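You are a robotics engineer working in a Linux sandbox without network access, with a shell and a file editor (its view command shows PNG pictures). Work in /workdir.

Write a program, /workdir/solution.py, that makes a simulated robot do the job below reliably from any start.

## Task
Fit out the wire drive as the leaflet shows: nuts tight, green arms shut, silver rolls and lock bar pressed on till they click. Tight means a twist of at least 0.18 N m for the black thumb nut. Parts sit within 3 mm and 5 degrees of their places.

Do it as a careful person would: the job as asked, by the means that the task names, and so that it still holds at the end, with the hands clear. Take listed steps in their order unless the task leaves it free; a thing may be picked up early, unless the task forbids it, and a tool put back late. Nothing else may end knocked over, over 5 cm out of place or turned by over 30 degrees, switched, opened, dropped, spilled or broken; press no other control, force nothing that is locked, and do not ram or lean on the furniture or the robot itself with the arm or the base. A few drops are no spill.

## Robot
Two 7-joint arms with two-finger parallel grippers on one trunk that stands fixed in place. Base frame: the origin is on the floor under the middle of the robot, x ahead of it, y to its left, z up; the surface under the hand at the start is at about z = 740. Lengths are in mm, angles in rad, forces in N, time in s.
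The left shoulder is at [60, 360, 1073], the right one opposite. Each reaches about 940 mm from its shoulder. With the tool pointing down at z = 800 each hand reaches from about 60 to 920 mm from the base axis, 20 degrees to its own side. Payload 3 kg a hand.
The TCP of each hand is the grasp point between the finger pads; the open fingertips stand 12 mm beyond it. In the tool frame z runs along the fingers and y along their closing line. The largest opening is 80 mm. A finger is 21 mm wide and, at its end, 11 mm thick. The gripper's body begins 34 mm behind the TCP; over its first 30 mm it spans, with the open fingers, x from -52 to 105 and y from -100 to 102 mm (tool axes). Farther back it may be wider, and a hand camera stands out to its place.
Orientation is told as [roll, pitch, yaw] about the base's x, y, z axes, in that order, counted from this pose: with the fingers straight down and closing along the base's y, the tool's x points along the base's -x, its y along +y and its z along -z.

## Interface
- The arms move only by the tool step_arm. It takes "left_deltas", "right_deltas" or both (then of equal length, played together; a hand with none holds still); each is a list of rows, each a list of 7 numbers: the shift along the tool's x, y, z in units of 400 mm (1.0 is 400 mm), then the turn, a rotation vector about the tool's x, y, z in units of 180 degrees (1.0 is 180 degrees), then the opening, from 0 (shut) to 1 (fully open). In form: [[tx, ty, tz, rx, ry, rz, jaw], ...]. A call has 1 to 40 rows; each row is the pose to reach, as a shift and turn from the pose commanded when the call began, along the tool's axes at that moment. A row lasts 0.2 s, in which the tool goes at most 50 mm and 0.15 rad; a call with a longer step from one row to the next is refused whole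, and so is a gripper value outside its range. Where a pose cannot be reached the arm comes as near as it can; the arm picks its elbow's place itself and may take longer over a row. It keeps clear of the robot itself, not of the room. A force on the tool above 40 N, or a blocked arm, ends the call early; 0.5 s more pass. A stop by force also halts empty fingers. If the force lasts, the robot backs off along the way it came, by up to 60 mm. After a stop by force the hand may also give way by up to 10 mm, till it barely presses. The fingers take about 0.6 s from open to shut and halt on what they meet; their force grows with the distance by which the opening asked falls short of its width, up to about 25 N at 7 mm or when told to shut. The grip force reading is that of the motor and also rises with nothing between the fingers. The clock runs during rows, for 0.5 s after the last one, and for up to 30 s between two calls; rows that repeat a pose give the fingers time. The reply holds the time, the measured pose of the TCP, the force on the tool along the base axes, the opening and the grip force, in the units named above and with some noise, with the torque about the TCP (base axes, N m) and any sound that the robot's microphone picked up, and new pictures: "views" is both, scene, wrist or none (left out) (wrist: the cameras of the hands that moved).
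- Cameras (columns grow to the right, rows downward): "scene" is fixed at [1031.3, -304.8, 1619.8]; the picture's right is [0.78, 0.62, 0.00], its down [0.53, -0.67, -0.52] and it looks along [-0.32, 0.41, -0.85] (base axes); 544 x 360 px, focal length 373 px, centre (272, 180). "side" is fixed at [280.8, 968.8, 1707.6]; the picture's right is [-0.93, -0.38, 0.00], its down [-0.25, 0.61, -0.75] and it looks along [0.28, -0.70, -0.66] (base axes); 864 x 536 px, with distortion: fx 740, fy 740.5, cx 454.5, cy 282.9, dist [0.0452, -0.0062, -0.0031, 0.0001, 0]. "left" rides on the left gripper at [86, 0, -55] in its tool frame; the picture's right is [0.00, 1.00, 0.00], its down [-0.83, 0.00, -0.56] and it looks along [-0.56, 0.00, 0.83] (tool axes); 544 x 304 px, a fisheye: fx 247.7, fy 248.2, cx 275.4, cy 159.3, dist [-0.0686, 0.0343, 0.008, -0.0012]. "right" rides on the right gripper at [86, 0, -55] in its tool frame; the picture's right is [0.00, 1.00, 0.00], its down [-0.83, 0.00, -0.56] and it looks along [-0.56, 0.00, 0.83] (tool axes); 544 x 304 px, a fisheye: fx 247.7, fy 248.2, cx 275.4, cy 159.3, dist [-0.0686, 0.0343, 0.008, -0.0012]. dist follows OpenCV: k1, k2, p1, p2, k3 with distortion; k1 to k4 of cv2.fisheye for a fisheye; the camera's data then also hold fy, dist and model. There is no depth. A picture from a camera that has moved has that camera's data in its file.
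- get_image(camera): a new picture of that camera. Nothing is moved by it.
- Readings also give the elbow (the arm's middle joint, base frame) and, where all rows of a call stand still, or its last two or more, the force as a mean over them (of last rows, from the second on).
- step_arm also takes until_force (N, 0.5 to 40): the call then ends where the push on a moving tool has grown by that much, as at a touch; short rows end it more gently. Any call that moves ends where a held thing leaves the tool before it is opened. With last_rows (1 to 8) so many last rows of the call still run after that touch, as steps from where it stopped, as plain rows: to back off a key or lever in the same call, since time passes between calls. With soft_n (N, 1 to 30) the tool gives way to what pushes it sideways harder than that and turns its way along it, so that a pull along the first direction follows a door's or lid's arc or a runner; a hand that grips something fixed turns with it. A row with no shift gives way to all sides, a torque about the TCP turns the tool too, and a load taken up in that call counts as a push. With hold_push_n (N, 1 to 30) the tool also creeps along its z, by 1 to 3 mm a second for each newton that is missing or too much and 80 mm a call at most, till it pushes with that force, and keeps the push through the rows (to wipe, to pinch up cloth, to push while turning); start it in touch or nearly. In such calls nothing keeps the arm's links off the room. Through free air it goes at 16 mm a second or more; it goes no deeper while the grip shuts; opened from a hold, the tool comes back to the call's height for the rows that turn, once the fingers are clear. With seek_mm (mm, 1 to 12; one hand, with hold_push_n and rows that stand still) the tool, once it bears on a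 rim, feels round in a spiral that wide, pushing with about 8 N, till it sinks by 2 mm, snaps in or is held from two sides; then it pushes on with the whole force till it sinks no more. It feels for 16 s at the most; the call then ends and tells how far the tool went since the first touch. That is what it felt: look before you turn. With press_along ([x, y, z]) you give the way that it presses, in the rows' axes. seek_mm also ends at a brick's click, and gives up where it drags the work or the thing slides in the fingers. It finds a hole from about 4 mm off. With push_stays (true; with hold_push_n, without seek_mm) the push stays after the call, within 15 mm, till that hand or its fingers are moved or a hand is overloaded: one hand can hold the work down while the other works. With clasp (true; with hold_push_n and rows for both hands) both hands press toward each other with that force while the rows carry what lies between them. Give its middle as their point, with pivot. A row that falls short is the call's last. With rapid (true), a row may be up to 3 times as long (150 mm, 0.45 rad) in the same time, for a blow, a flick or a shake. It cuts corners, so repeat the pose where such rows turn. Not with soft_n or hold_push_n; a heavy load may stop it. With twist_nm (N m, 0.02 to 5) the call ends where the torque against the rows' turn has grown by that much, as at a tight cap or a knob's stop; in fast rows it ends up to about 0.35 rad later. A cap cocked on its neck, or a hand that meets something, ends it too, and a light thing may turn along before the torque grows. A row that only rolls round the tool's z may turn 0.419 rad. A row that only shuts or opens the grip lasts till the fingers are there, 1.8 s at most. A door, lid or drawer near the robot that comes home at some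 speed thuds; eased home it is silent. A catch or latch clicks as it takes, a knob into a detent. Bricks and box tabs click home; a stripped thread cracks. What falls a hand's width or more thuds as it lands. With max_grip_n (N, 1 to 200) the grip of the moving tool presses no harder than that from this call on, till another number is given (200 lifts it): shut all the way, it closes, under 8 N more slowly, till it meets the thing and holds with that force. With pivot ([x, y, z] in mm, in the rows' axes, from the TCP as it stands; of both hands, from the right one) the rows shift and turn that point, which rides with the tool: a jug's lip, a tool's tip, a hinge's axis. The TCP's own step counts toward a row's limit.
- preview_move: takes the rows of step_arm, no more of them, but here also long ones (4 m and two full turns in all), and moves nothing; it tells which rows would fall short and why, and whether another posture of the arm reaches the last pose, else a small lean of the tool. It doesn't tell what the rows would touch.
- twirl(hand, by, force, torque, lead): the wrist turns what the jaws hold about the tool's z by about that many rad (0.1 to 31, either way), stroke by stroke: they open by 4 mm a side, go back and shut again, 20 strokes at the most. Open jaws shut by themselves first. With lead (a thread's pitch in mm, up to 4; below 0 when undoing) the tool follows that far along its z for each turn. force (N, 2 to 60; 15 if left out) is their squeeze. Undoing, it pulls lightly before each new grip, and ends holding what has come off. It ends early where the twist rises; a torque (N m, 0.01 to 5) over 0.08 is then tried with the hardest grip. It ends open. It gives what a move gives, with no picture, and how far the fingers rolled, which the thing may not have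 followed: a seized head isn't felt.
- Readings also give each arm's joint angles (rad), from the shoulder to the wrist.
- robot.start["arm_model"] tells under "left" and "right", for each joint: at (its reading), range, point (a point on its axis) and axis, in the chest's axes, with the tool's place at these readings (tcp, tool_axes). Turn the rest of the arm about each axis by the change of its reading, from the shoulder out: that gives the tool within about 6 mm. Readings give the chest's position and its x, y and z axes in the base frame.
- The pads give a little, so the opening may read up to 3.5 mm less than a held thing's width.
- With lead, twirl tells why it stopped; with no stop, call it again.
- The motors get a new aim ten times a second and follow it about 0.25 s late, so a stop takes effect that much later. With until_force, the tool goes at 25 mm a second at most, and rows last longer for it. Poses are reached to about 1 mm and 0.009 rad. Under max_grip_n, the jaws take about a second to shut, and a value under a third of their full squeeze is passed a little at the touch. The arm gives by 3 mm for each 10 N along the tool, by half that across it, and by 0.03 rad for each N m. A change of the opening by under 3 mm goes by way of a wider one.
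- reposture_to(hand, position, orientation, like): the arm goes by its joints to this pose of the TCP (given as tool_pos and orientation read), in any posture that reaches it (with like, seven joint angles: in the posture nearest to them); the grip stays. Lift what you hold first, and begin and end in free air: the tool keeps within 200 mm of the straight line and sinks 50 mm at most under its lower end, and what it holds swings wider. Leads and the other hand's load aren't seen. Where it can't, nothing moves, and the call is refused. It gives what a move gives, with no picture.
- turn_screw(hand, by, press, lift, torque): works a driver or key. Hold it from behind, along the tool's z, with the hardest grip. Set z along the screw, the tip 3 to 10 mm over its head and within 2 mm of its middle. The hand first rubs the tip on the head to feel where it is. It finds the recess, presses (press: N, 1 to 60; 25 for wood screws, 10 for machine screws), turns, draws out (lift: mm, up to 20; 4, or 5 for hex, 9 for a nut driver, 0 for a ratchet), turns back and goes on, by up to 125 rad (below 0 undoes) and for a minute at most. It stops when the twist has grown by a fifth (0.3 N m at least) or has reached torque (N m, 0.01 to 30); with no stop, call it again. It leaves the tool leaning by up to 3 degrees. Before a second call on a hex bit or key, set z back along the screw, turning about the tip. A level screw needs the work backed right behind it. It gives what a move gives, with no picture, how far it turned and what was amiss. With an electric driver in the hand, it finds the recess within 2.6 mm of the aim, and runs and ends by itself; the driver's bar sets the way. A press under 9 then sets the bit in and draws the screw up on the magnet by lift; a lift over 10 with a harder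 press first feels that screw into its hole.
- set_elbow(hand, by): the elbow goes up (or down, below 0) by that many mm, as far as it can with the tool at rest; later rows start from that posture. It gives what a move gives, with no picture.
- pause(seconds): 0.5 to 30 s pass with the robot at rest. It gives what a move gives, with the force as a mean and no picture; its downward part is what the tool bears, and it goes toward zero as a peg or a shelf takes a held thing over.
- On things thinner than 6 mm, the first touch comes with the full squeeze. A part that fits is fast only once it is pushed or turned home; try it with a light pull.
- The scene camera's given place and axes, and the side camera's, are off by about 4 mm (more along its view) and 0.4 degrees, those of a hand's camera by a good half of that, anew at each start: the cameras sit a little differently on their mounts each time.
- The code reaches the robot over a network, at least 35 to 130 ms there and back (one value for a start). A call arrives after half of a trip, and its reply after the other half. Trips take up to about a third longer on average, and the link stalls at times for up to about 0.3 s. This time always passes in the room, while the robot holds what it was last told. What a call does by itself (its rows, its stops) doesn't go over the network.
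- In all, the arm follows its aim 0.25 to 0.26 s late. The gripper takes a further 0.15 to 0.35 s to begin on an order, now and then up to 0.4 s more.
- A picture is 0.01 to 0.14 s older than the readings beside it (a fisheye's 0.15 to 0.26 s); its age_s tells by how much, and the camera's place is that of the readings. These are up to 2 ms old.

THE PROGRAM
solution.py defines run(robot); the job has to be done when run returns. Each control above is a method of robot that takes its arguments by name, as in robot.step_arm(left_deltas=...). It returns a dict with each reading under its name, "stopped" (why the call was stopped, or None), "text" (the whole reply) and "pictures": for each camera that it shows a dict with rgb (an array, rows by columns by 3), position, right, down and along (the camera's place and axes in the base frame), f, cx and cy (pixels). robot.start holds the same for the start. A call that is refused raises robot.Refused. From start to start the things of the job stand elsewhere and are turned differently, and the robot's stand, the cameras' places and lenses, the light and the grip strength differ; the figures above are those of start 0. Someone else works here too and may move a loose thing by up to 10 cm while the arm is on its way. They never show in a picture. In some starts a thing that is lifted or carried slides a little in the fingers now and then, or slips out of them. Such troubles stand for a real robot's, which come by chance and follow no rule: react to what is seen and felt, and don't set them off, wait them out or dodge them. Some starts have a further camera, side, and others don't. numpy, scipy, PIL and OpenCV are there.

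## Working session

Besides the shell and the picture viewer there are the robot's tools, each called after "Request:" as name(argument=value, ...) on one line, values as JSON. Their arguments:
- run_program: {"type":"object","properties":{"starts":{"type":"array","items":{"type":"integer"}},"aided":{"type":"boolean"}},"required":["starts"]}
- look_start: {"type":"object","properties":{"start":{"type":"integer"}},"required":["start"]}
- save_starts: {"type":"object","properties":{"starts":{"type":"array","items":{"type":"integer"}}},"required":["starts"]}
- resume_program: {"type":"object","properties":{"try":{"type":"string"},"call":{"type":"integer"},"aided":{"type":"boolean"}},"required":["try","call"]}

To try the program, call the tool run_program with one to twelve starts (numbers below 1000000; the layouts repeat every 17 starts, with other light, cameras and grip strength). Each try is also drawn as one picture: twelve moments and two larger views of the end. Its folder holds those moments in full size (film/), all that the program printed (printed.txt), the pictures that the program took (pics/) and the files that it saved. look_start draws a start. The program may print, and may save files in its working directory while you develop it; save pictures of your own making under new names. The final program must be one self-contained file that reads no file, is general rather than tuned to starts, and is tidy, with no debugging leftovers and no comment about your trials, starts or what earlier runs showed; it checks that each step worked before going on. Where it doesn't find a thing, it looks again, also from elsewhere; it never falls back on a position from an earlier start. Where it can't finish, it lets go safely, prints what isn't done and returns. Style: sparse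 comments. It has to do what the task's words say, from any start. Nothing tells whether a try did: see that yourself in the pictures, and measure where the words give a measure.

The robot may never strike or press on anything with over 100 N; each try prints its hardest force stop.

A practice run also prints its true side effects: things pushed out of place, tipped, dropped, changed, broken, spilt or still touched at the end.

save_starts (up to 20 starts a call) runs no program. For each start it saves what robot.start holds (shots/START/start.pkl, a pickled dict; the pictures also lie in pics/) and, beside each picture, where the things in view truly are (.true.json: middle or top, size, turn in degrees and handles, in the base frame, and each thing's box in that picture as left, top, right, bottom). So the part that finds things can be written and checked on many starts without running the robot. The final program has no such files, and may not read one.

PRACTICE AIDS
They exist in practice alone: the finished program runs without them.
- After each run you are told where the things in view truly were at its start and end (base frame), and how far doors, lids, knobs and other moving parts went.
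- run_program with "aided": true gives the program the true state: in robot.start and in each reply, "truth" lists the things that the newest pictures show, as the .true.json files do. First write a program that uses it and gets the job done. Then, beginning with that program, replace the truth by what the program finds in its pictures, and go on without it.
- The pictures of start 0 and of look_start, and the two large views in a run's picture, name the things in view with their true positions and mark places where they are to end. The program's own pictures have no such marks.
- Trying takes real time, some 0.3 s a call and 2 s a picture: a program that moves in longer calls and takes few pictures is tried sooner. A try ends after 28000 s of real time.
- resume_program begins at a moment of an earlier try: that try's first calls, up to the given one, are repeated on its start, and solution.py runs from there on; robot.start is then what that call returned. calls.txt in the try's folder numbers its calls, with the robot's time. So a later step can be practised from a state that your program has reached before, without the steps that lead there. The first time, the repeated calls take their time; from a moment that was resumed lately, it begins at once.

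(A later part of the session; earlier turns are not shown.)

```bash
cd /workdir && ls && wc -l src/*.py && cat mk.sh && cat src/d_hand.py
```

```text
G2.pkl
O.pkl
P.pkl
__pycache__
base_exp.py
cam.py
collect.py
dev.py
drops.py
ed.py
exp.py
geo.py
geo4.py
lg.sh
lib2.py
mk.sh
mke.sh
old
pics
rp.py
runs
shots
solution.py
src
start0
t1.py
t10.py
t11.py
t12.py
t13.py
t14.py
t15.py
t16.py
t17.py
t18.py
t19.py
t2.py
t20.py
t21.py
t22.py
t23.py
t24.py
t25.py
t26.py
t27.py
t28.py
t29.py
t3.py
t4.py
t5.py
t6.py
t7.py
t8.py
t9.py
v
vt.py
  314 src/a_shapes.py
  225 src/b_vision.py
  273 src/c_scene.py
  151 src/c_stray.py
  183 src/d_hand.py
  539 src/e_job.py
 1685 total
#!/bin/sh
# mk.sh [final]
cd /workdir
cat src/*.py > solution.py
[ "$1" = final ] || cat dev.py >> solution.py
python3 -m py_compile solution.py && wc -l solution.py


# ---------------------------------------------------------------- the arms

def finger_points(opening):
    tips = lattice((-10.5, -5, 0, 5, 10.5), (0, 4, 8, 12), (12,))
    edges = lattice((-10.5, 0, 10.5), (0, 6, 12), (6, 0, -8))
    flare = np.vstack([lattice((-10.5, -5, 0, 5, 10.5), (12 + out,), (-8 - out,)) for out in (4, 8, 13)])
    one = np.vstack([tips, edges, flare]) + [0, opening / 2, 0]
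    return np.vstack([one, one * [1, -1, 1]])


def body_points():
    palm = lattice(range(-18, 19, 6), range(-84, 85, 6), (-22.5,))
    body = lattice((-28, -14, 0, 14, 28), range(-99, 100, 6), (-33,))
    mounts = lattice((*range(-50, -29, 7), *range(35, 106, 7)), range(-30, 31, 6), (-33,))
    mounts[:, 2] -= 0.7 * np.maximum(mounts[:, 0] - 75, 0)
    wrist = lattice((-55, 55), (-95, -50, 0, 50, 95), (-110, -160, -210))
    return np.vstack([palm, body, mounts, wrist])


BODY_POINTS = body_points()


def clearance(heights, stance, opening, load=None, wide=False):
    """How far the gripper, and points that it carries, are above all that lies under them."""
    tool = tool_frame(stance)
    groups = [(finger_points(opening), 0), (BODY_POINTS, 1)] + ([] if load is None else [(load, 0)])
    gaps = []
    for points, margin in groups:
        world = apply(tool, points)
        gaps.append((world[:, 2] - map_value(heights[margin + wide], world)).min())
    return min(gaps)


class Hand:
    UPPER_ARM, FOREARM, WRIST_LENGTH, WRIST_OFFSET = 326.6, 392.8, 207, 88

    def __init__(self, robot, name):
        self.robot, self.name = robot, name
        self.side = 1 if name == 'left' else -1
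        model = robot.start['arm_model'][name]
        self.shoulder = np.add(robot.start['chest position'], model['point'][0])
        self.joint_ranges = model['range']
        self.sounds = ''
        self.read(robot.start)
        self.aim = self.tool
        self.jaw = min(80.0, self.opening)
        self.camera = Camera(robot.start['pictures'][name], self.tool)
        self.load = self.lifted_at = None

    def read(self, reply):
        self.reply = reply
        roll, pitch, yaw = reply[self.name + '_orientation']
        self.tool = frame(*reply[self.name + '_tool_pos'], yaw, pitch, roll) @ TOOL_DOWN
        self.opening = max(0.0, reply[self.name + '_opening'])
        self.force = np.array(reply[self.name + '_wrist_force'])
        self.torque = np.array(reply[self.name + '_ft_torque'])
        self.last_joint = reply[self.name + '_joint angles'][6]
        self.sounds += ''.join(line for line in reply.get('text', '').splitlines() if line.startswith('heard'))

    @property
    def stance(self):
        """The commanded pose, with the yaw counted on from the wrist's angle."""
        position = self.aim[:3, 3]
        yaw, pitch, roll = Rotation.from_matrix((self.aim @ TOOL_DOWN)[:3, :3]).as_euler('ZYX')
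        rough = heading(position - self.shoulder) + self.side * self.last_joint
        return stance_at(*position, rough + wrap(yaw - rough), pitch, roll)

    def reaches(self, stance, spare=2):
        """Checks the arm's length and the two wrist joints, with the elbow up."""
        across, _, along = tool_frame(stance)[:3, :3].T
        flange = stance[:3] - self.WRIST_LENGTH * along - self.shoulder
        outward = flange - along * (flange @ along)
        wrist = flange - self.WRIST_OFFSET * outward / length(outward)
        span = length(wrist)
        if not 220 < span < self.UPPER_ARM + self.FOREARM - spare:
            return False
        at_wrist = np.arccos((self.FOREARM ** 2 + span ** 2 - self.UPPER_ARM ** 2) / (2 * self.FOREARM * span))
        forearm = np.arcsin(wrist[2] / span) - at_wrist - 0.21
        bend = forearm - np.arctan2(along[2], along[:2] @ wrist[:2] / length(wrist[:2]))
        rough = stance[3] - heading(wrist)
        twist = rough + wrap(np.arctan2(np.cross(outward, across) @ along, -outward @ across) - rough)
        low, high = self.joint_ranges[6]
        return bend > self.joint_ranges[5][0] + 0.1 and low + 0.2 < self.side * twist < high - 0.25

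    def play(self, stances, **options):
        """Runs one row for each stance; tells whether all of them ran."""
        for first in range(0, len(stances), 24):
            goals = [tool_frame(stance) for stance in stances[first:first + 24]]
            steps = [inverse(self.aim) @ goal for goal in goals]
            rows = [np.r_[step[:3, 3] / 400, rotation_vector(step) / PI, self.jaw / 80].tolist()
                    for step in steps]
            extra = {key: value for key, value in options.items()
                     if key != 'views' or first + 24 >= len(stances)}
            self.read(self.robot.step_arm(**{self.name + '_deltas': rows}, **extra))
            error = inverse(goals[-1]) @ self.tool
            arrived = (not self.reply['stopped'] and length(error[:3, 3]) < 3
                       and length(rotation_vector(error)) < 0.03)
            if arrived and 'hold_push_n' not in options:
                self.aim = goals[-1] @ nudge(0.2 * error[:3, 3], 0.2 * rotation_vector(error))
            else:
                self.aim = self.tool
            if self.load and self.opening < 6:
                kind, self.load = self.load.kind, None
                raise Dropped(kind, self.lifted_at, self.tool[:3, 3])
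            if not arrived:
                return False
        return True

    def move(self, *waypoints, step=40, **options):
        """Goes through the stances in straight lines, easing into each."""
        stances, here = [], self.stance
        for goal in map(np.asarray, waypoints):
            change = goal - here
            count = int(np.ceil(max(length(change[:3]) / step, length(change[3:]) / 0.12, 1e-6)))
            shares = np.arange(1, count + 1) / count
            if step > 10 and length(change[:3]) > 12:
                shares = np.r_[shares[:-1], 1 - 0.4 / count, 1 - 0.1 / count, 1]
            stances += [here + change * share for share in shares]
            here = goal
        if 'views' in options:
            stances.append(here)
        return self.play(stances, **options)

    def stay(self, rows, **options):
        return self.play([self.stance] * rows, **options)

    def set_jaw(self, opening, **options):
        self.jaw = float(np.clip(opening, 0, 80))
        self.stay(3, **options)

    def rise(self, height, step=4, **options):
        return self.move(raised(self.stance, height), step=step, **options)

    def press(self, force, rows=4, **options):
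        """Pushes along the fingers, then takes the strain off."""
        self.stay(rows, hold_push_n=force, **options)
        self.rise(np.clip(0.3 * self.force[2], 0.1, 5))
        self.aim = self.tool

    def view(self):
        """The picture of the last call, or else a new one."""
        if self.name not in self.reply.get('pictures', {}):
            self.stay(1, views='wrist')
        return View(self.camera, self.reply['pictures'][self.name]['rgb'], self.tool, self.opening)

    def clearance(self, heights, stance):
        load = self.load and apply(self.load.pose, self.load.kind.filling)
        return clearance(heights, stance, max(self.jaw, self.opening), load, wide=True)

    def drawn_in(self, stance, reach=740):
        out = stance[:2] - self.shoulder[:2]
        return np.r_[self.shoulder[:2] + out * min(1, reach / length(out)), stance[2:]]

    def route(self, start, goal):
        """Corners of a way that stays in reach: leaning tools are drawn in before they turn."""
        if all(self.reaches(stance, 0) for stance in np.linspace(start, goal, 12)[1:-1]):
            return [start, goal]
        first, last = self.drawn_in(start), self.drawn_in(goal)
        return [start, first, stance_at(*first[:4]), stance_at(*last[:4]), last, goal]

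    def way_to(self, goal, heights):
        """Up, across above everything on the way, and down to the goal."""
        start = self.stance
        if length(goal[:2] - start[:2]) < 6 and length(goal[3:] - start[3:]) < 0.05:
            return [goal]
        corners = self.route(start, goal)
        level = -np.inf
        for here, there in zip(corners, corners[1:]):
            count = 2 + int(length(there[:2] - here[:2]) / 6 + length(there[3:] - here[3:]) / 0.06)
            for stance in np.linspace(here, there, count):
                level = max(level, stance[2] + 9 - self.clearance(heights, stance))
        lifted = [np.r_[corner[:2], max(corner[2], level), corner[3:]] for corner in corners]
        way = [start, *lifted, goal]
        return [there for here, there in zip(way, way[1:]) if length(there - here) > 0.01]

    def travel(self, goal, heights, **options):
        for _ in range(2):
            arrived = self.move(*self.way_to(goal, heights), **options)
            if arrived or self.reply['stopped']:
                break
        return arrived
```

```bash
cd /workdir && sed -n 1,420p src/e_job.py
```

```text
# ---------------------------------------------------------------- planning grasps

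LANDING_PITCHES = np.arange(-0.9, 1.2, 0.025)
LANDING_UPS = np.array([tool_frame(stance_at(0, 0, 0, 0, pitch))[2, :3] for pitch in LANDING_PITCHES])
LANDING_FLOORS = (LANDING_UPS @ np.vstack([finger_points(0), BODY_POINTS]).T).min(1)


@dataclass(eq=False)
class Grasp:
    hand: Hand
    stance: np.ndarray
    final: bool
    cost: float
    opening: float = 0.0


def squared(part, closing, width=None):
    """The part's pose once pads closing along this line have turned it square, and that turn."""
    local = closing @ part.pose[:3, :3]
    faces = np.eye(3) * np.copysign(1, local)
    if part.kind.round:
        faces[:2] = (local * [1, 1, 0] + 1e-9) / length(local[:2] + 1e-9)
    misfit = 0 if width is None else np.abs(np.subtract(part.kind.size, width)) / 4
    turn = turn_between(part.pose[:3, :3] @ faces[np.argmax(faces @ local - misfit)], closing)
    return turned(part.pose, 0, turn), length(turn)


def landing(kind, held):
    """How a held part is best set down: what it then lacks of upright, the pitch and the TCP's height."""
    heights = -(LANDING_UPS @ apply(held, kind.corners).T).min(1)
    turns, tilts = kind.attitude(LANDING_UPS @ held[:3, :3])
    lacks = turns + 3.5 * tilts + 5 * np.maximum(1.3 - LANDING_FLOORS - heights, 0)
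    best = np.argmin(lacks)
    return lacks[best], LANDING_PITCHES[best], heights[best]


def upright_options(part, leaning):
    """Yields stances with their awkwardness; a part can be fitted from a grasp of 0."""
    kind = part.kind
    if kind.round:
        turns = [(yaw, 0) for yaw in np.arange(-PI, PI, PI / 18)]
    else:
        skews = np.arange(-7, 8) * 0.12 if kind is BAR else np.arange(-5, 7) * PI / 12
        turns = [(heading(-part.pose[:3, 0]) + skew + PI * reverse,
                  min(1.5 * abs(skew), 0.1 + 1.5 * (PI / 2 - abs(skew))) + 0.01 * reverse)
                 for skew in skews for reverse in (0, 1)]
    shifts = (0, -24, 24) if kind is BAR else (0,)
    # A silver roll is held off centre, which keeps the fingers clear of the guides' holders.
    ahead = 3 if kind is SILVER else 0
    leans = [(0, 0, 0)]
    if leaning:
        leans = itertools.product((-0.56, -0.46, -0.35, -0.2, -0.1, 0, 0.1, 0.2, 0.35, 0.5, 0.65, 0.8, 0.95, 1.1),
                                  np.arange(-3, 4) * 0.15, (0, 4))
    for (pitch, roll, lift), (yaw, skewed), shift in itertools.product(leans, turns, shifts):
        if abs(roll) < kind.size[2] / 70:
            centre = apply(part.pose, (shift, 0, 0)) + [0, 0, kind.grip_height + lift]
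            awkward = abs(pitch) + 1.5 * abs(roll) + lift / 20 + abs(shift) / 80 + skewed
            for hand_yaw in yaw + 2 * PI * np.arange(-1, 2):
                yield stance_at(*centre + frame(yaw=hand_yaw)[:3, 0] * ahead, hand_yaw, pitch, roll), awkward


def free_options(part, bench, firm):
    """Yields stances for a part in any pose; leaning the other way to set it down rights it."""
    kind, rolls = part.kind, (0,) if firm else (-0.4, -0.2, 0, 0.2, 0.4)
    first = heading(max(part.pose[:3, :3].T[2 * kind.round:], key=lambda axis: length(axis[:2])))
    for yaw, roll in itertools.product(first + np.arange(0, 2 * PI, PI / 12), rolls):
        forward, closing, _ = frame(yaw=yaw)[:3, :3].T
        pose, skew = squared(part, closing)
        if skew > 0.6:
            continue
        core = apply(pose, kind.core(closing @ pose[:3, :3], firm))
        end, width = np.ptp(core @ forward) / 2, np.ptp(apply(pose, kind.corners) @ closing)
        shifts = [0] + [side * shift for side in (1, -1) for shift in (max(end - 9, 5), end + 3)[:2 - kind.round]]
        for pitch, shift, lift in itertools.product(LANDING_PITCHES[::4], shifts, (-8, -2, 3, 6.5)):
            stance = stance_at(*(core.mean(0) + shift * forward)[:2], core[:, 2].max() + lift, yaw, pitch)
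            lowest = (bench + 2.5 + 12 * np.cos(pitch) + 10.5 * abs(np.sin(pitch))
                      + (width / 2 + 16) * abs(np.sin(roll)))
            if stance[2] < lowest - 5:
                continue
            stance[2] = max(stance[2], lowest)
            held = inverse(tool_frame(stance)) @ pose
            x, _, z = apply(inverse(tool_frame(stance)), core).T
            padded = np.c_[x, z][(np.abs(x) < 9.5) & (z > -8) & (z < 11 - width / 2 * abs(np.sin(roll)))]
            hold = 3.5 * length(padded.std(0)) if len(padded) else 0
            if hold > 6 and apply(held, kind.corners)[:, 2].min() > -19:
                awkward = 1 + 2 * landing(kind, held)[0] + 1.5 * skew + 0.1 * abs(pitch) + abs(roll) + 5 / hold
                for whole_turns in (-2, -1, 0):
                    yield stance + stance_at(0, 0, 0, 2 * PI * whole_turns, 0, roll), awkward


def fit_fingers(grasp, part, bench):
    """Sets the grasp's opening and keeps its tips off the bench; tells whether the pads get a hold."""
    body = apply(part.pose, part.kind.filling)
    sweep = apply(inverse(tool_frame(grasp.stance)), np.vstack([body - [0, 0, t] for t in (0, 6, 12, 18)]))
    between = sweep[(np.abs(sweep[:, 0]) < 14) & (sweep[:, 2] < 14)]
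    grasp.opening = min(80.0, 2 * np.abs(between[:, 1]).max(initial=0) + 14)
    lowest = apply(tool_frame(grasp.stance), finger_points(grasp.opening))[:, 2].min()
    grasp.stance[2] += max(0, bench + 2.5 - lowest)
    tips = apply(tool_frame(grasp.stance), lattice((0,), np.array([-0.5, 0.5]) * part.kind.size[1], (12,)))
    return grasp.opening < 80 and (tips[:, 2].max() < body[:, 2].max() - 4.5 or not part.upright)


# ---------------------------------------------------------------- the job

class Job:
    def __init__(self, robot):
        self.robot = robot
        self.left, self.right = Hand(robot, 'left'), Hand(robot, 'right')
        self.scene = Scene(bench=740.0)
        self.failed_grasps = []

    # ---- looking

    def over_drive(self, x, y, z, yaw=0.0, pitch=0.0):
        drive = self.scene.drive
        return stance_at(*apply(drive, (x, y, z)), heading(drive[:3, 0]) + yaw, pitch)

    def parking(self, hand):
        return stance_at(430, hand.side * 520, self.scene.bench + 260)

    def park(self, hand):
        if length(hand.stance[:3] - self.parking(hand)[:3]) > 30:
            hand.travel(self.parking(hand), self.scene.heights())

    def go(self, hand, stance, **options):
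        """Travels to the stance, with the other hand out of the way."""
        self.park(self.right if hand is self.left else self.left)
        return hand.travel(stance, self.scene.heights(), **options)

    def look_from(self, hand, stance):
        lacking = 10 - hand.clearance(self.scene.heights(), stance)
        self.go(hand, raised(stance, max(lacking, 0)), views='wrist')
        return hand.view()

    def find_drive(self):
        scene, left = self.scene, self.left
        self.right.move(self.parking(self.right))
        for x, y in ((640, 80), (560, 330), (560, -120), (480, 80), (700, 330)):
            left.move(stance_at(x, y, scene.bench + 270), views='wrist')
            view = left.view()
            if scene.spot_drive(view) and scene.fit_drive([view], (6, 4, 2), place=True) > 0.5:
                break
            scene.drive = left.camera.bench_tint = None
        else:
            raise GiveUp('the drive was not found')
        scene.note(view)
        stances = [(-10, 0, 115, 1.2, 0), (-50, 0, 130, 0, -0.35), (-80, 0, 110, 0, 0.35),
                   (-20, 30, 105, -PI / 2, 0), (-40, 10, 120, -2.7, -0.2)]
        views = [view] + [self.look_from(left, self.over_drive(*stance)) for stance in stances]
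        if scene.fit_drive(views, (8, 5, 3, 2, 2), place=True, mount=True) < 0.6:
            raise GiveUp('the drive could not be measured')
        scene.loose, scene.paper_edge = [], scene.paper_edge[:0]
        for view in views:
            scene.note(view)

    def lookouts(self):
        places = [(-130, 250), (10, 250), (-130, -200), (0, -200), (0, -370), (-130, -370),
                  (-230, 30), (-130, 420), (10, 420)]
        stances = [self.over_drive(x, y, 160) for x, y in places]
        stances += [self.over_drive(x, side * 260, 150, -side * PI / 2) for side in (1, -1) for x in (-120, 20)]
        stances += [self.over_drive(20, 60, 130, yaw) for yaw in (-1.2, 1.2)]
        stances += [self.over_drive(-130, y, 140, -2.8) for y in (0, 250)]
        return [(self.left if stance[1] > 0 else self.right, stance) for stance in stances]

    def lookouts_over(self, spot, height=150):
        hand = self.left if spot[1] > -40 else self.right
        return [(hand, hand.drawn_in(stance_at(*spot[:2], self.scene.bench + height, hand.side * yaw), 770))
                for yaw in (0, -1.1, -2.2, -3.3, 1.2)]

    def search(self, lookouts, found):
        """Looks from one place after another until found() holds."""
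        for hand, stance in lookouts:
            if not found() and hand.reaches(stance):
                self.scene.note(self.look_from(hand, stance))

    def survey(self):
        scene, lookouts = self.scene, self.lookouts
        self.find_drive()
        self.search(lookouts()[:2], lambda: False)
        view = self.look_from(self.right, self.over_drive(-70, -40, 130, 0.6))
        scene.fit_drive([view], (10, 6, 3, 2), mount=True)
        self.search(lookouts()[2:4], lambda: False)
        self.search(lookouts()[4:], lambda: all(scene.missing(kind) <= 0 for kind in KINDS))

    def examine(self, kind, spot, expected=None):
        """Looks at a spot from all round; returns the part that lies there, in whatever pose."""
        scene = self.scene
        height = map_value(scene.heights(without=expected)[2], spot) - scene.bench + 55 + 0.6 * max(kind.size)
        views = []
        for hand, stance in self.lookouts_over(spot, height):
            if hand.reaches(stance):
                hand.jaw = 80
                views.append(self.look_from(hand, stance))
        scene.loose = [part for part in scene.loose if part is not expected]
        part = fit_stray(scene, views, kind, spot) if len(views) > 1 else None
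        if part and part.score > 0.36:
            part.orient_like(expected.pose if expected else scene.drive @ frame(yaw=PI / 2))
            scene.loose = best_apart([part] + scene.loose)
            return part
        return None

    def hunt(self, kind, lookouts):
        """Examines whatever has the kind's colour and isn't accounted for; keeps the best match."""
        scene, tried, found = self.scene, [], []

        def convinced():
            return any(part.score > 0.55 for part in found)

        for hand, stance in lookouts:
            if hand.reaches(stance) and not convinced():
                for spot in Evidence(scene, self.look_from(hand, stance), kind).spots(scene):
                    if all(length(spot - old) > 30 for old in tried) and not convinced():
                        tried.append(spot)
                        found += filter(None, [self.examine(kind, spot)])
        found.sort(key=lambda part: -part.score)
        scene.loose = [part for part in scene.loose if part not in found[1:]]
        return bool(found)

    def find_fallen(self, fall):
        for hand in (self.left, self.right):
            hand.rise(max(self.scene.bench + 160 - hand.stance[2], 0), step=10)
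            hand.jaw = 80
        near = [lookout for spot in fall.way for lookout in self.lookouts_over(spot, 160)[:2]]
        self.hunt(fall.kind, near + self.lookouts())

    # ---- fetching

    def plan_grasp(self, part, heights, freedom):
        """The best grasp; freedom 0 allows only one to fit the part from, 1 to 3 ever more awkward ones."""
        options = []
        for stance, awkward in (upright_options(part, leaning=freedom == 1) if freedom < 2
                                else free_options(part, self.scene.bench, firm=freedom == 2)):
            for hand in (self.left, self.right):
                final = hand is self.left and awkward == 0
                if -3.8 < hand.side * stance[3] < 2.7 and (final or freedom):
                    cost = awkward + (0 if final else 1) + 0.03 * abs(stance[3] + hand.side * 0.8)
                    options.append(Grasp(hand, stance.copy(), final, cost))
        best = None
        for grasp in sorted(options, key=lambda grasp: grasp.cost):
            if best and grasp.cost >= best.cost:
                break
            if any(grasp.hand is failed.hand and length(grasp.stance[:2] - failed.stance[:2]) < 8
                   and length(grasp.stance[3:] - failed.stance[3:]) < 0.3 for failed in self.failed_grasps):
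                continue
            if not (grasp.hand.reaches(grasp.stance) and fit_fingers(grasp, part, self.scene.bench)):
                continue
            for spare, wide, extra in ((0, True, 0), (0, False, 0.2), (6, False, 0.5)):
                if clearance(heights, grasp.stance, grasp.opening - spare, wide=wide) > 1:
                    grasp.opening -= spare
                    grasp.cost += extra
                    best = grasp if not best or grasp.cost < best.cost else best
                    break
        return best

    def grasp_for(self, part):
        heights = self.scene.heights(without=part)
        grasps = (self.plan_grasp(part, heights, freedom) for freedom in range(0 if part.upright else 2, 4))
        return next(filter(None, grasps), None)

    def confirm(self, part, grasp):
        """Looks at the part from close by; returns it anew if it lies where it was last seen."""
        scene = self.scene
        if part.tumbled:
            return self.examine(part.kind, part.centre, expected=part)
        grasp.hand.jaw = grasp.opening
        hover = raised(grasp.stance, 20)
        hover[:3] -= 45 * tool_frame(hover)[:3, 2]
        around = self.lookouts_over(part.centre)
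        for hand, stance in [(grasp.hand, hover)] + around:
            for new in scene.note(self.look_from(hand, stance)):
                if new.overlaps(part) or part.overlaps(new):
                    new.orient_like(part.pose)
                    scene.loose = [old for old in scene.loose if not old.overlaps(new)] + [new]
                    return new if new.kind is part.kind and length(new.centre - part.centre) < 3.5 else None
            if part not in scene.loose:
                break
        scene.loose = [old for old in scene.loose if old is not part]
        self.search(around, lambda: scene.missing(part.kind) <= 0)
        return None

    def fetch(self, kind):
        """Ends with a part of this kind held squarely in the upright left hand."""
        def plans():
            return [(part, planned(part)) for part in self.scene.loose if part.kind is kind and planned(part)]

        for _ in range(20):
            planned = cache(self.grasp_for)
            self.search(self.lookouts(), plans)
            if not plans():
                if self.hunt(kind, self.lookouts()):
                    continue
                raise GiveUp(f'no {kind.name} was found within reach')
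            part = self.confirm(*min(plans(), key=lambda plan: (not plan[0].tumbled, plan[1].cost - plan[0].score)))
            grasp = part and self.grasp_for(part)
            if grasp and self.pick(part, grasp):
                if grasp.final:
                    return
                self.set_down(grasp.hand)
        raise GiveUp(f'the {kind.name} could not be picked up')

    def pick(self, part, grasp):
        hand, kind = grasp.hand, part.kind
        hand.jaw = grasp.opening
        top = apply(part.pose, kind.corners)[:, 2].max()
        self.scene.loose.remove(part)
        held = (self.go(hand, raised(grasp.stance, max(20, top + 20 - grasp.stance[2])))
                and hand.move(grasp.stance, step=4, until_force=6))
        if held:
            hand.set_jaw(0, views='wrist')
            low, high = (kind.size[1], kind.size[1] + 2) if grasp.final else (12, grasp.opening - 2)
            held = low - 4 < hand.opening < high
        if not held:
            self.failed_grasps.append(grasp)
            if part.score > 0.48:
                self.scene.loose.append(Part(kind, part.pose, part.score, tumbled=True))
            hand.set_jaw(grasp.opening)
            hand.rise(45)
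            return False
        pose = inverse(hand.tool) @ squared(part, hand.tool[:3, 1], hand.opening + 1)[0]
        pose[1, 3] = 0
        hand.load, hand.lifted_at = Part(kind, pose, tumbled=part.tumbled), part.centre
        if part.tumbled:
            hand.rise(15, until_force=10)
        return True

    def landings(self, hand, heights, tipped):
        """Yields stances that set the load down on bare bench, the most promising first."""
        scene, load = self.scene, hand.load
        bare = ndimage.binary_closing(scene.free, iterations=3) & (heights[0] < scene.bench + 1)
        room = ndimage.distance_transform_edt(bare) * CELL
        spots = MAP_POINTS[::6, ::6][room[::6, ::6] > 30]
        beyond = np.maximum(length(spots - self.left.shoulder[:2]) - (650 if tipped else 765), 0)
        costs = (length(spots - hand.stance[:2]) / (1 + 4 * tipped) + 4 * beyond
                 - np.minimum(map_value(room, spots), 70 + 50 * tipped))
        _, pitch, height = landing(load.kind, load.pose)
        for spot in spots[np.argsort(costs)][:400]:
            for turn in sorted(np.arange(-8, 9) * 0.4, key=abs):
                stance = stance_at(*spot, scene.bench + height, hand.stance[3] + turn, pitch)
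                if (-3.8 < hand.side * stance[3] < 2.7 and hand.reaches(stance)
                        and map_value(room, apply(tool_frame(stance) @ load.pose, load.kind.corners)).min() > 18
                        and clearance(heights, stance, hand.opening + 10, wide=True) > 0):
                    yield stance

    def free_spot(self, hand):
        """A landing from which the part is best picked up again, or else one nearer the left hand."""
        kind, heights = hand.load.kind, self.scene.heights()
        tipped = landing(kind, hand.load.pose)[0] >= 1
        options = []
        for stance in itertools.islice(self.landings(hand, heights, tipped), 10 if tipped else 600):
            placed = Part(kind, laid_down(kind, tool_frame(stance) @ hand.load.pose, self.scene.bench))
            grasp = self.plan_grasp(placed, heights, 2 * tipped)
            if grasp and grasp.final:
                return stance
            options.append((grasp.cost if grasp else length(stance[:3] - self.left.shoulder), stance))
        if not options:
            raise GiveUp(f'there is no room to set the {kind.name} down')
        return min(options, key=lambda option: option[0])[1]

    def set_down(self, hand):
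        load, stance = hand.load, self.free_spot(hand)
        self.go(hand, raised(stance, 14))
        hand.move(raised(stance, -5), step=2, until_force=3)
        pose = laid_down(load.kind, hand.tool @ load.pose, self.scene.bench)
        self.release(hand, 10)
        self.scene.loose.append(Part(load.kind, pose, 0.7, load.tumbled))

    def release(self, hand, gap):
        hand.load = None
        hand.set_jaw(hand.opening + gap)
        hand.rise(40, views='wrist')

    # ---- fitting

    def seating_stance(self, seat):
        """The stance that brings the load to its place; a nut's, to the start of its thread."""
        stance = self.over_drive(*seat.place, seat.hand_yaw)
        stance[:3] -= tool_frame(stance)[:3, :3] @ self.left.load.centre
        return raised(stance, 6 * (seat.kind is NUT))

    def check_load(self):
        """Allows for a slide of the load in the fingers; tells whether it is still held squarely."""
        load = self.left.load
        slide = find_slide(self.left.view(), load, self.scene.bodies())
        print('   LOAD', slide)
        if slide is not None and abs(slide) > 1.5:
            load.pose = frame(z=slide) @ load.pose
        return slide is not None

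    def insert(self, seat):
        """Brings the load home; tells whether it got there."""
        hand = self.left

        def short():
            return hand.tool[2, 3] > home[2] + 4.5

        hover = raised(self.seating_stance(seat), seat.lead_in + 14)
        self.go(hand, hover, views='wrist')
        silent = 0
        for _ in range(2):
            if not self.check_load():
                break
            home, hand.sounds = self.seating_stance(seat), ''
            hand.move(raised(home, -2), step=2.5, until_force=4)
            if short():
                hand.press(5, rows=8)
            if short():
                hand.press(max(8, seat.push), seek_mm=4)
            hand.press(seat.push)
            print('   DEPTH', seat.label, hand.tool[:3, 3] - home[:3], hand.sounds)
            if 'snap' in hand.sounds if seat.clicks else not short():
                return True
            silent += hand.tool[2, 3] < home[2] + 2
            hand.rise(hover[2] - hand.stance[2], until_force=10)
            hand.move(hover, step=4, until_force=10, views='wrist')
        if silent == 2 and seat.kind is BAR:
            # A bar that goes all the way on without a click is upside down.
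            hand.load.pose = hand.load.pose @ frame(roll=PI)
        hand.load.tumbled = True
```

```bash
cd /workdir && sed -n 420,540p src/e_job.py && cat dev.py
```

```text
        hand.load.tumbled = True
        return False

    def tighten(self, seat):
        """Spins the nut down, then turns it with the hardest grip; tells whether it holds the twist."""
        hand, hand.load = self.left, None
        start = raised(self.over_drive(*seat.place, 1.0), NUT.grip_height + 1)
        for _ in range(8):
            hand.read(self.robot.twirl(hand=hand.name, by=31, force=15, torque=0.15, lead=1.0))
            hand.aim, hand.jaw = hand.tool, min(80.0, hand.opening)
            if not hand.reply['stopped']:
                hand.move(stance_at(*hand.stance[:4]))
            elif hand.move(start, until_force=10) and self.turn_hard() >= TIGHT:
                return True
        return False

    def turn_hard(self, limit=0.45):
        """Turns on until the pads slip; returns the greatest twist felt."""
        hand, twist = self.left, 0.0
        hand.set_jaw(0)
        hand.stay(3)
        for _ in range(5):
            hand.play([hand.stance + stance_at(0, 0, 0, -0.05 * k) for k in range(1, 11)], twist_nm=limit)
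            if 'twist' in (hand.reply['stopped'] or ''):
                return limit
            twist = max(twist, hand.torque[2])
        return twist

    def sits(self, seat):
        """Checks by sight that a part just let go is at its place; if not, notes where it is."""
        scene, home = self.scene, self.scene.seat_pose(seat)
        pose, share = align_part([self.left.view()], seat.kind, home, (1, 1, 3, 0, 0, 0), scene.bodies(), (4, 2.5, 2))
        print('   SITS', pose[:3, 3] - home[:3, 3], round(share, 2))
        if share < 0.6 or length(pose[:3, 3] - home[:3, 3]) > 2.5:
            part = self.examine(seat.kind, home[:3, 3])
            if not (part and part.upright and length(part.centre - home[:3, 3]) < 3):
                return False
            scene.loose.remove(part)
        scene.fitted[seat] = Part(seat.kind, home)
        if all(other in scene.fitted for other in SEATS if other.kind is seat.kind):
            scene.loose = [part for part in scene.loose if part.kind is not seat.kind]
        return True

    def fit(self, seat):
        for _ in range(12):
            try:
                if seat.clicks:
                    self.shut_arms()
                self.fetch(seat.kind)
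                if not self.insert(seat):
                    self.set_down(self.left)
                    continue
                fast = seat.kind is not NUT or self.tighten(seat)
                self.release(self.left, 8)
                if self.sits(seat):
                    if fast:
                        return
                    del self.scene.fitted[seat]
                    break
            except Dropped as fall:
                self.find_fallen(fall)
        raise GiveUp(f'the {seat.label} would not go on')

    def pusher(self, side, angle, gap=0.0):
        """The stance at which the shut fingertips stand behind an arm's roll pin, or else its handle."""
        bare = SILVER_SEATS[side < 0] not in self.scene.fitted
        post, radius, height = (ROLL_PIN * [1, side], 4, 23) if bare else (HANDLE * [1, side], 8, 30)
        back = heading(side * np.array([-post[1], post[0]]))
        pose = self.scene.drive @ arm_frame(side, angle) @ frame(*post, height, back) @ frame(radius + 10.5 + gap)
        stances = [stance_at(*pose[:3, 3], heading(pose[:3, 0]), pitch) for pitch in np.arange(0, -0.3, -0.02)]
        return next((stance for stance in stances if self.left.reaches(stance, 4)), stances[-1])

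    def push_arm(self, side):
        hand, angle = self.left, self.scene.arm_angles[side]
        start = self.pusher(side, angle, gap=5)
        hand.jaw = 0
        self.go(hand, raised(start, 24))
        if hand.move(start, step=4, until_force=6):
            angles = np.r_[np.arange(angle + 0.04, 0.08, -0.05), np.arange(0.08, -0.09, -0.015)]
            hand.play([self.pusher(side, at) for at in angles], until_force=6)
            hand.move(self.pusher(side, 0, gap=4), step=3)
        hand.rise(40)

    def shut_arms(self):
        """Looks at the arms and pushes them until both are shut."""
        for _ in range(8):
            self.left.jaw = 80
            self.scene.measure_arms(self.look_from(self.left, self.over_drive(-10, 0, 110, -PI / 2)))
            if not self.scene.open_arms():
                return
            self.push_arm(self.scene.open_arms()[0])
        raise GiveUp('an arm would not shut')

    def do(self):
        self.survey()
        for seat in SEATS:
            self.fit(seat)

    def stand_down(self):
        """Puts down whatever is held and takes the hands clear."""
        for hand in (self.left, self.right):
            if hand.load:
                with suppress(Dropped):
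                    self.set_down(hand)
        for hand in (self.left, self.right):
            hand.jaw = 80
            if self.scene.drive is not None:
                self.park(hand)


def run(robot):
    job = Job(robot)
    try:
        job.do()
    except (GiveUp, robot.Refused) as reason:
        undone = [seat.label for seat in SEATS if seat not in job.scene.fitted]
        undone += ['arms shut'] * bool(job.scene.open_arms())
        print(f'Not done: {", ".join(undone)}; {reason}')
    with suppress(GiveUp, robot.Refused):
        job.stand_down()


# ======== development harness ========
import pickle, time, traceback
np.set_printoptions(precision=1, suppress=True, linewidth=220)
NAMES = {'gold drive roll': GOLD, 'black thumb nut': NUT, 'blue wire guide': BLUE, 'yellow wire guide': YELLOW, 'white wire guide': WHITE, 'silver pressure roll': SILVER, 'red lock bar': BAR}
_SKIP = ('time_s', 'left_', 'right_', 'chest', 'left joints', 'right joints', 'stops so far', 'stopped in')
RNG = np.random.default_rng(); N_INJECT = 0; FRACTION = (0.0, 0.9)
_W = np.array([0.2, 0.2, 1, 1, 1.5, 1.5, 1.5, 0.4, 0.4, 1.2]); INJECT = [SEATS[i].label for i in sorted(RNG.choice(10, N_INJECT, replace=False, p=_W / _W.sum()))]
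LOG = []; CTX = ['']; JOB = []; LINES = []
import builtins, io
def print(*a, **k):
    b = io.StringIO(); builtins.print(*a, file=b); LINES.append(b.getvalue())
    if str(a[0]).startswith(('Not ', 'Traceback', '!!')): builtins.print(*a)
import inspect, copy
def _where():
    return '>'.join(f.function for f in inspect.stack()[::-1] if f.function not in ('run', '_run', 'do', 'play', '_where', 'call', 'wrapped', '<module>', '<listcomp>') and f.filename == __file__)
def _things(o):
    t = o.get('truth') or []
    return t['things'] if isinstance(t, dict) else t
class Spy:
    def __init__(s, r): s.r = r; s.start = r.start; s.Refused = r.Refused; s.n = 0
    def __getattr__(s, name):
        def call(**kw):
            o = getattr(s.r, name)(**kw); s.n += 1
            h = 'right' if 'right_deltas' in kw or kw.get('hand') == 'right' else 'left'
            w = _where()
            opt = {k: v for k, v in kw.items() if 'deltas' not in k and k != 'hand'}
            if h + '_tool_pos' in o:
                print(f"#{s.n} {o['time_s']:.0f} {h[0]} {w} {opt or ''} p{o[h+'_tool_pos']} o{o[h+'_orientation']} j{o[h+'_opening']} F{o[h+'_wrist_force']}" + (f" T{o[h+'_ft_torque'][2]}" if 'turn_hard' in w else ''), (o['stopped'] or '')[:110], [l[:150] for l in o['text'].split('\n') if not l.startswith(_SKIP)] or '')
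            if o.get('pictures') and h in o['pictures'] and h + '_orientation' in o:
                job = JOB[0]; hand = getattr(job, h); r, p, y = o[h + '_orientation']
                tool = frame(*o[h + '_tool_pos'], y, p, r) @ TOOL_DOWN
                sc = job.scene
                LOG.append(dict(n=s.n, where=w, hand=h, pic=o['pictures'][h], tool=tool, opening=o[h + '_opening'], truth=_things(o), mount=hand.camera.mount, tint=hand.camera.bench_tint,
                                load=hand.load and (hand.load.kind.name, hand.load.pose), drive=sc.drive, arms=dict(sc.arm_angles), fitted=[q.label for q in sc.fitted], ctx=CTX[0]))
                if hand.load:
                    est = (tool @ hand.load.pose)[:3, 3]
                    for t in _things(o):
                        if NAMES.get(t['name']) is hand.load.kind and length(est - t['centre']) < 25:
                            d = tool[:3, :3].T @ (t['centre'] - est)
                            print('!! SLID %d' % s.n if length(d) > 2.6 or t['tilt'] > 3 else '   HELD', t['name'], 'off(tool)', d, 'tilt', t['tilt'])
            if JOB and getattr(JOB[0], h).load and o.get('stopped') and 'force' not in o['stopped'] and 'twist' not in o['stopped'] and 'sank' not in o['stopped'] and name == 'step_arm':
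                print('!! EVENT', s.n, w[-40:], np.round(o[h + '_tool_pos']), o['stopped'][:70], [(t['name'], t['centre'], t.get('yaw'), t.get('tilt')) for t in _things(s.r.get_image(camera='scene')) if NAMES.get(t['name']) is getattr(JOB[0], h).load.kind])
            return o
        return call
def _wrap(cls, name, after):
    f = getattr(cls, name)
    def wrapped(self, *a, **k):
        r = f(self, *a, **k); after(self, r, *a); return r
    setattr(cls, name, wrapped)
def _noted(sc, found, view):
    T = [t for e in LOG if np.allclose(e['tool'], view.tool) for t in e['truth']]
    out = []
    for p in found:
        c = [t for t in T if NAMES.get(t['name']) is p.kind and length(p.centre - t['centre']) < 15]
        out.append(f"{p.kind.name.split()[0]} {p.centre[:2]} s{p.score:.2f}" + ((f" e{p.centre[:2] - c[0]['centre'][:2]}" + ('' if p.kind.round else f" {np.degrees(wrap(heading(p.pose[:3,0])-np.radians(c[0]['yaw']),PI)):.0f}d")) if c else ' ?' if T else ''))
    print('   SAW', ' | '.join(out))
_wrap(Scene, 'note', _noted)
_wrap(Scene, 'fit_drive', lambda sc, r, views, *a: print('   DRIVE', np.round(sc.drive[:3, 3], 2).tolist(), round(heading(sc.drive[:3, 0]), 4), {k: round(float(np.degrees(v)), 1) for k, v in sc.arm_angles.items()}, 'share %.2f' % r, 'mount', np.round(views[0].camera.mount[:3, 3], 2).tolist()))
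_fs = fit_stray
def fit_stray(scene, views, kind, spot):
    p = _fs(scene, views, kind, spot)
    T = [t for t in LOG[-1]['truth'] + LOG[-2]['truth'] + LOG[-3]['truth'] if NAMES.get(t['name']) is kind and length(p.centre - t['centre']) < 30]
    print('!! EX' if p.score > 0.3 else '   EX', LOG[-1]['n'], kind.name.split()[0], '%d %d %d' % tuple(p.centre), 't%.0f' % np.degrees(np.arccos(np.clip(p.pose[2, 2], -1, 1))), 's%.2f' % p.score, ('e%.0f t%d' % (length(p.centre - T[0]['centre']), T[0]['tilt'])) if T else '?')
    return p
_fit = Job.fit
def fit(self, seat):
    CTX[0] = seat.label; print('== FIT', seat.label); return _fit(self, seat)
Job.fit = fit
_ins = Job.insert
MODES = {'flip', 'torque'}; FLIP = ['lock bar']; DONE = set()
def insert(self, seat):
    load = self.left.load
    if 'yaw' in MODES and not seat.kind.round and seat not in DONE:
        load.pose = load.pose @ frame(yaw=PI)
    if 'flip' in MODES and seat.label in FLIP and seat not in DONE:
        DONE.add(seat); load.pose = load.pose @ frame(roll=PI); load.tumbled = True; print('!! FLIP', self.robot.n, seat.label); return False
    if INJECT and seat.label == INJECT[0]:
        INJECT.pop(0); hand = self.left; goal = self.seating_stance(seat); H = self.scene.heights()
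        for _ in range(500):
            xy = hand.stance[:2] + RNG.uniform(*FRACTION) * (goal[:2] - hand.stance[:2])
            st = stance_at(*xy, 800, hand.stance[3] + RNG.uniform(-1.5, 1.5), RNG.choice([-0.5, 0.6, 0.9, 1.1]), RNG.uniform(-0.5, 0.5))
            st[2] += max(0, 15 - hand.clearance(H, st))
            if hand.reaches(st, 20) and -3.5 < st[3] < 2.5: break
        self.go(hand, st); load, hand.load = hand.load, None
        print('!! INJECT', self.robot.n, seat.label, st.round(1))
        hand.set_jaw(60)
        raise Dropped(load.kind, hand.lifted_at, hand.tool[:3, 3])
    return _ins(self, seat)
Job.insert = insert
_th = Job.turn_hard
def turn_hard(self):
    hand = self.left
    def nutyaw(): return [t['yaw'] for t in _things(self.robot.r.get_image(camera='left')) if NAMES.get(t['name']) is NUT and length(hand.tool[:2, 3] - t['centre'][:2]) < 9] if 'torque' in MODES else ''
    y0 = nutyaw(); r = _th(self)
    print('!! TWIST', r, 'grip', hand.reply['left_gripper_force'], y0, nutyaw(), hand.sounds if 'crack' in hand.sounds else ''); return r
Job.turn_hard = turn_hard
_sd = Job.set_down
def set_down(self, hand):
    k = hand.load.kind; _sd(self, hand); p = self.scene.loose[-1]
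    print('!! SET' if p.tumbled else '   SET', self.robot.n, hand.name[0], k.name.split()[0], '%d %d' % tuple(p.centre[:2]), 't%.0f' % np.degrees(np.arccos(np.clip(p.pose[2, 2], -1, 1))))
Job.set_down = set_down
_init = Job.__init__
def _ji(self, robot): _init(self, robot); JOB.append(self)
Job.__init__ = _ji
_run = run
def run(robot):
    t0 = time.time()
    try: _run(Spy(robot))
    except Exception: LINES.append(traceback.format_exc()); builtins.print('CRASH', traceback.format_exc()[-220:])
    for e in LOG: e['pic'] = dict(e['pic'], rgb=cv2.imencode('.png', np.ascontiguousarray(e['pic']['rgb']))[1])
    for k in range(0, len(LOG), 100): pickle.dump(LOG[k:k + 100], open('log%d.pkl' % (k // 100), 'wb'))
    open('log.txt', 'w').write(''.join(LINES))
    builtins.print('cpu', round(time.process_time()), 'wall', round(time.time() - t0), 'pics', len(LOG))
```

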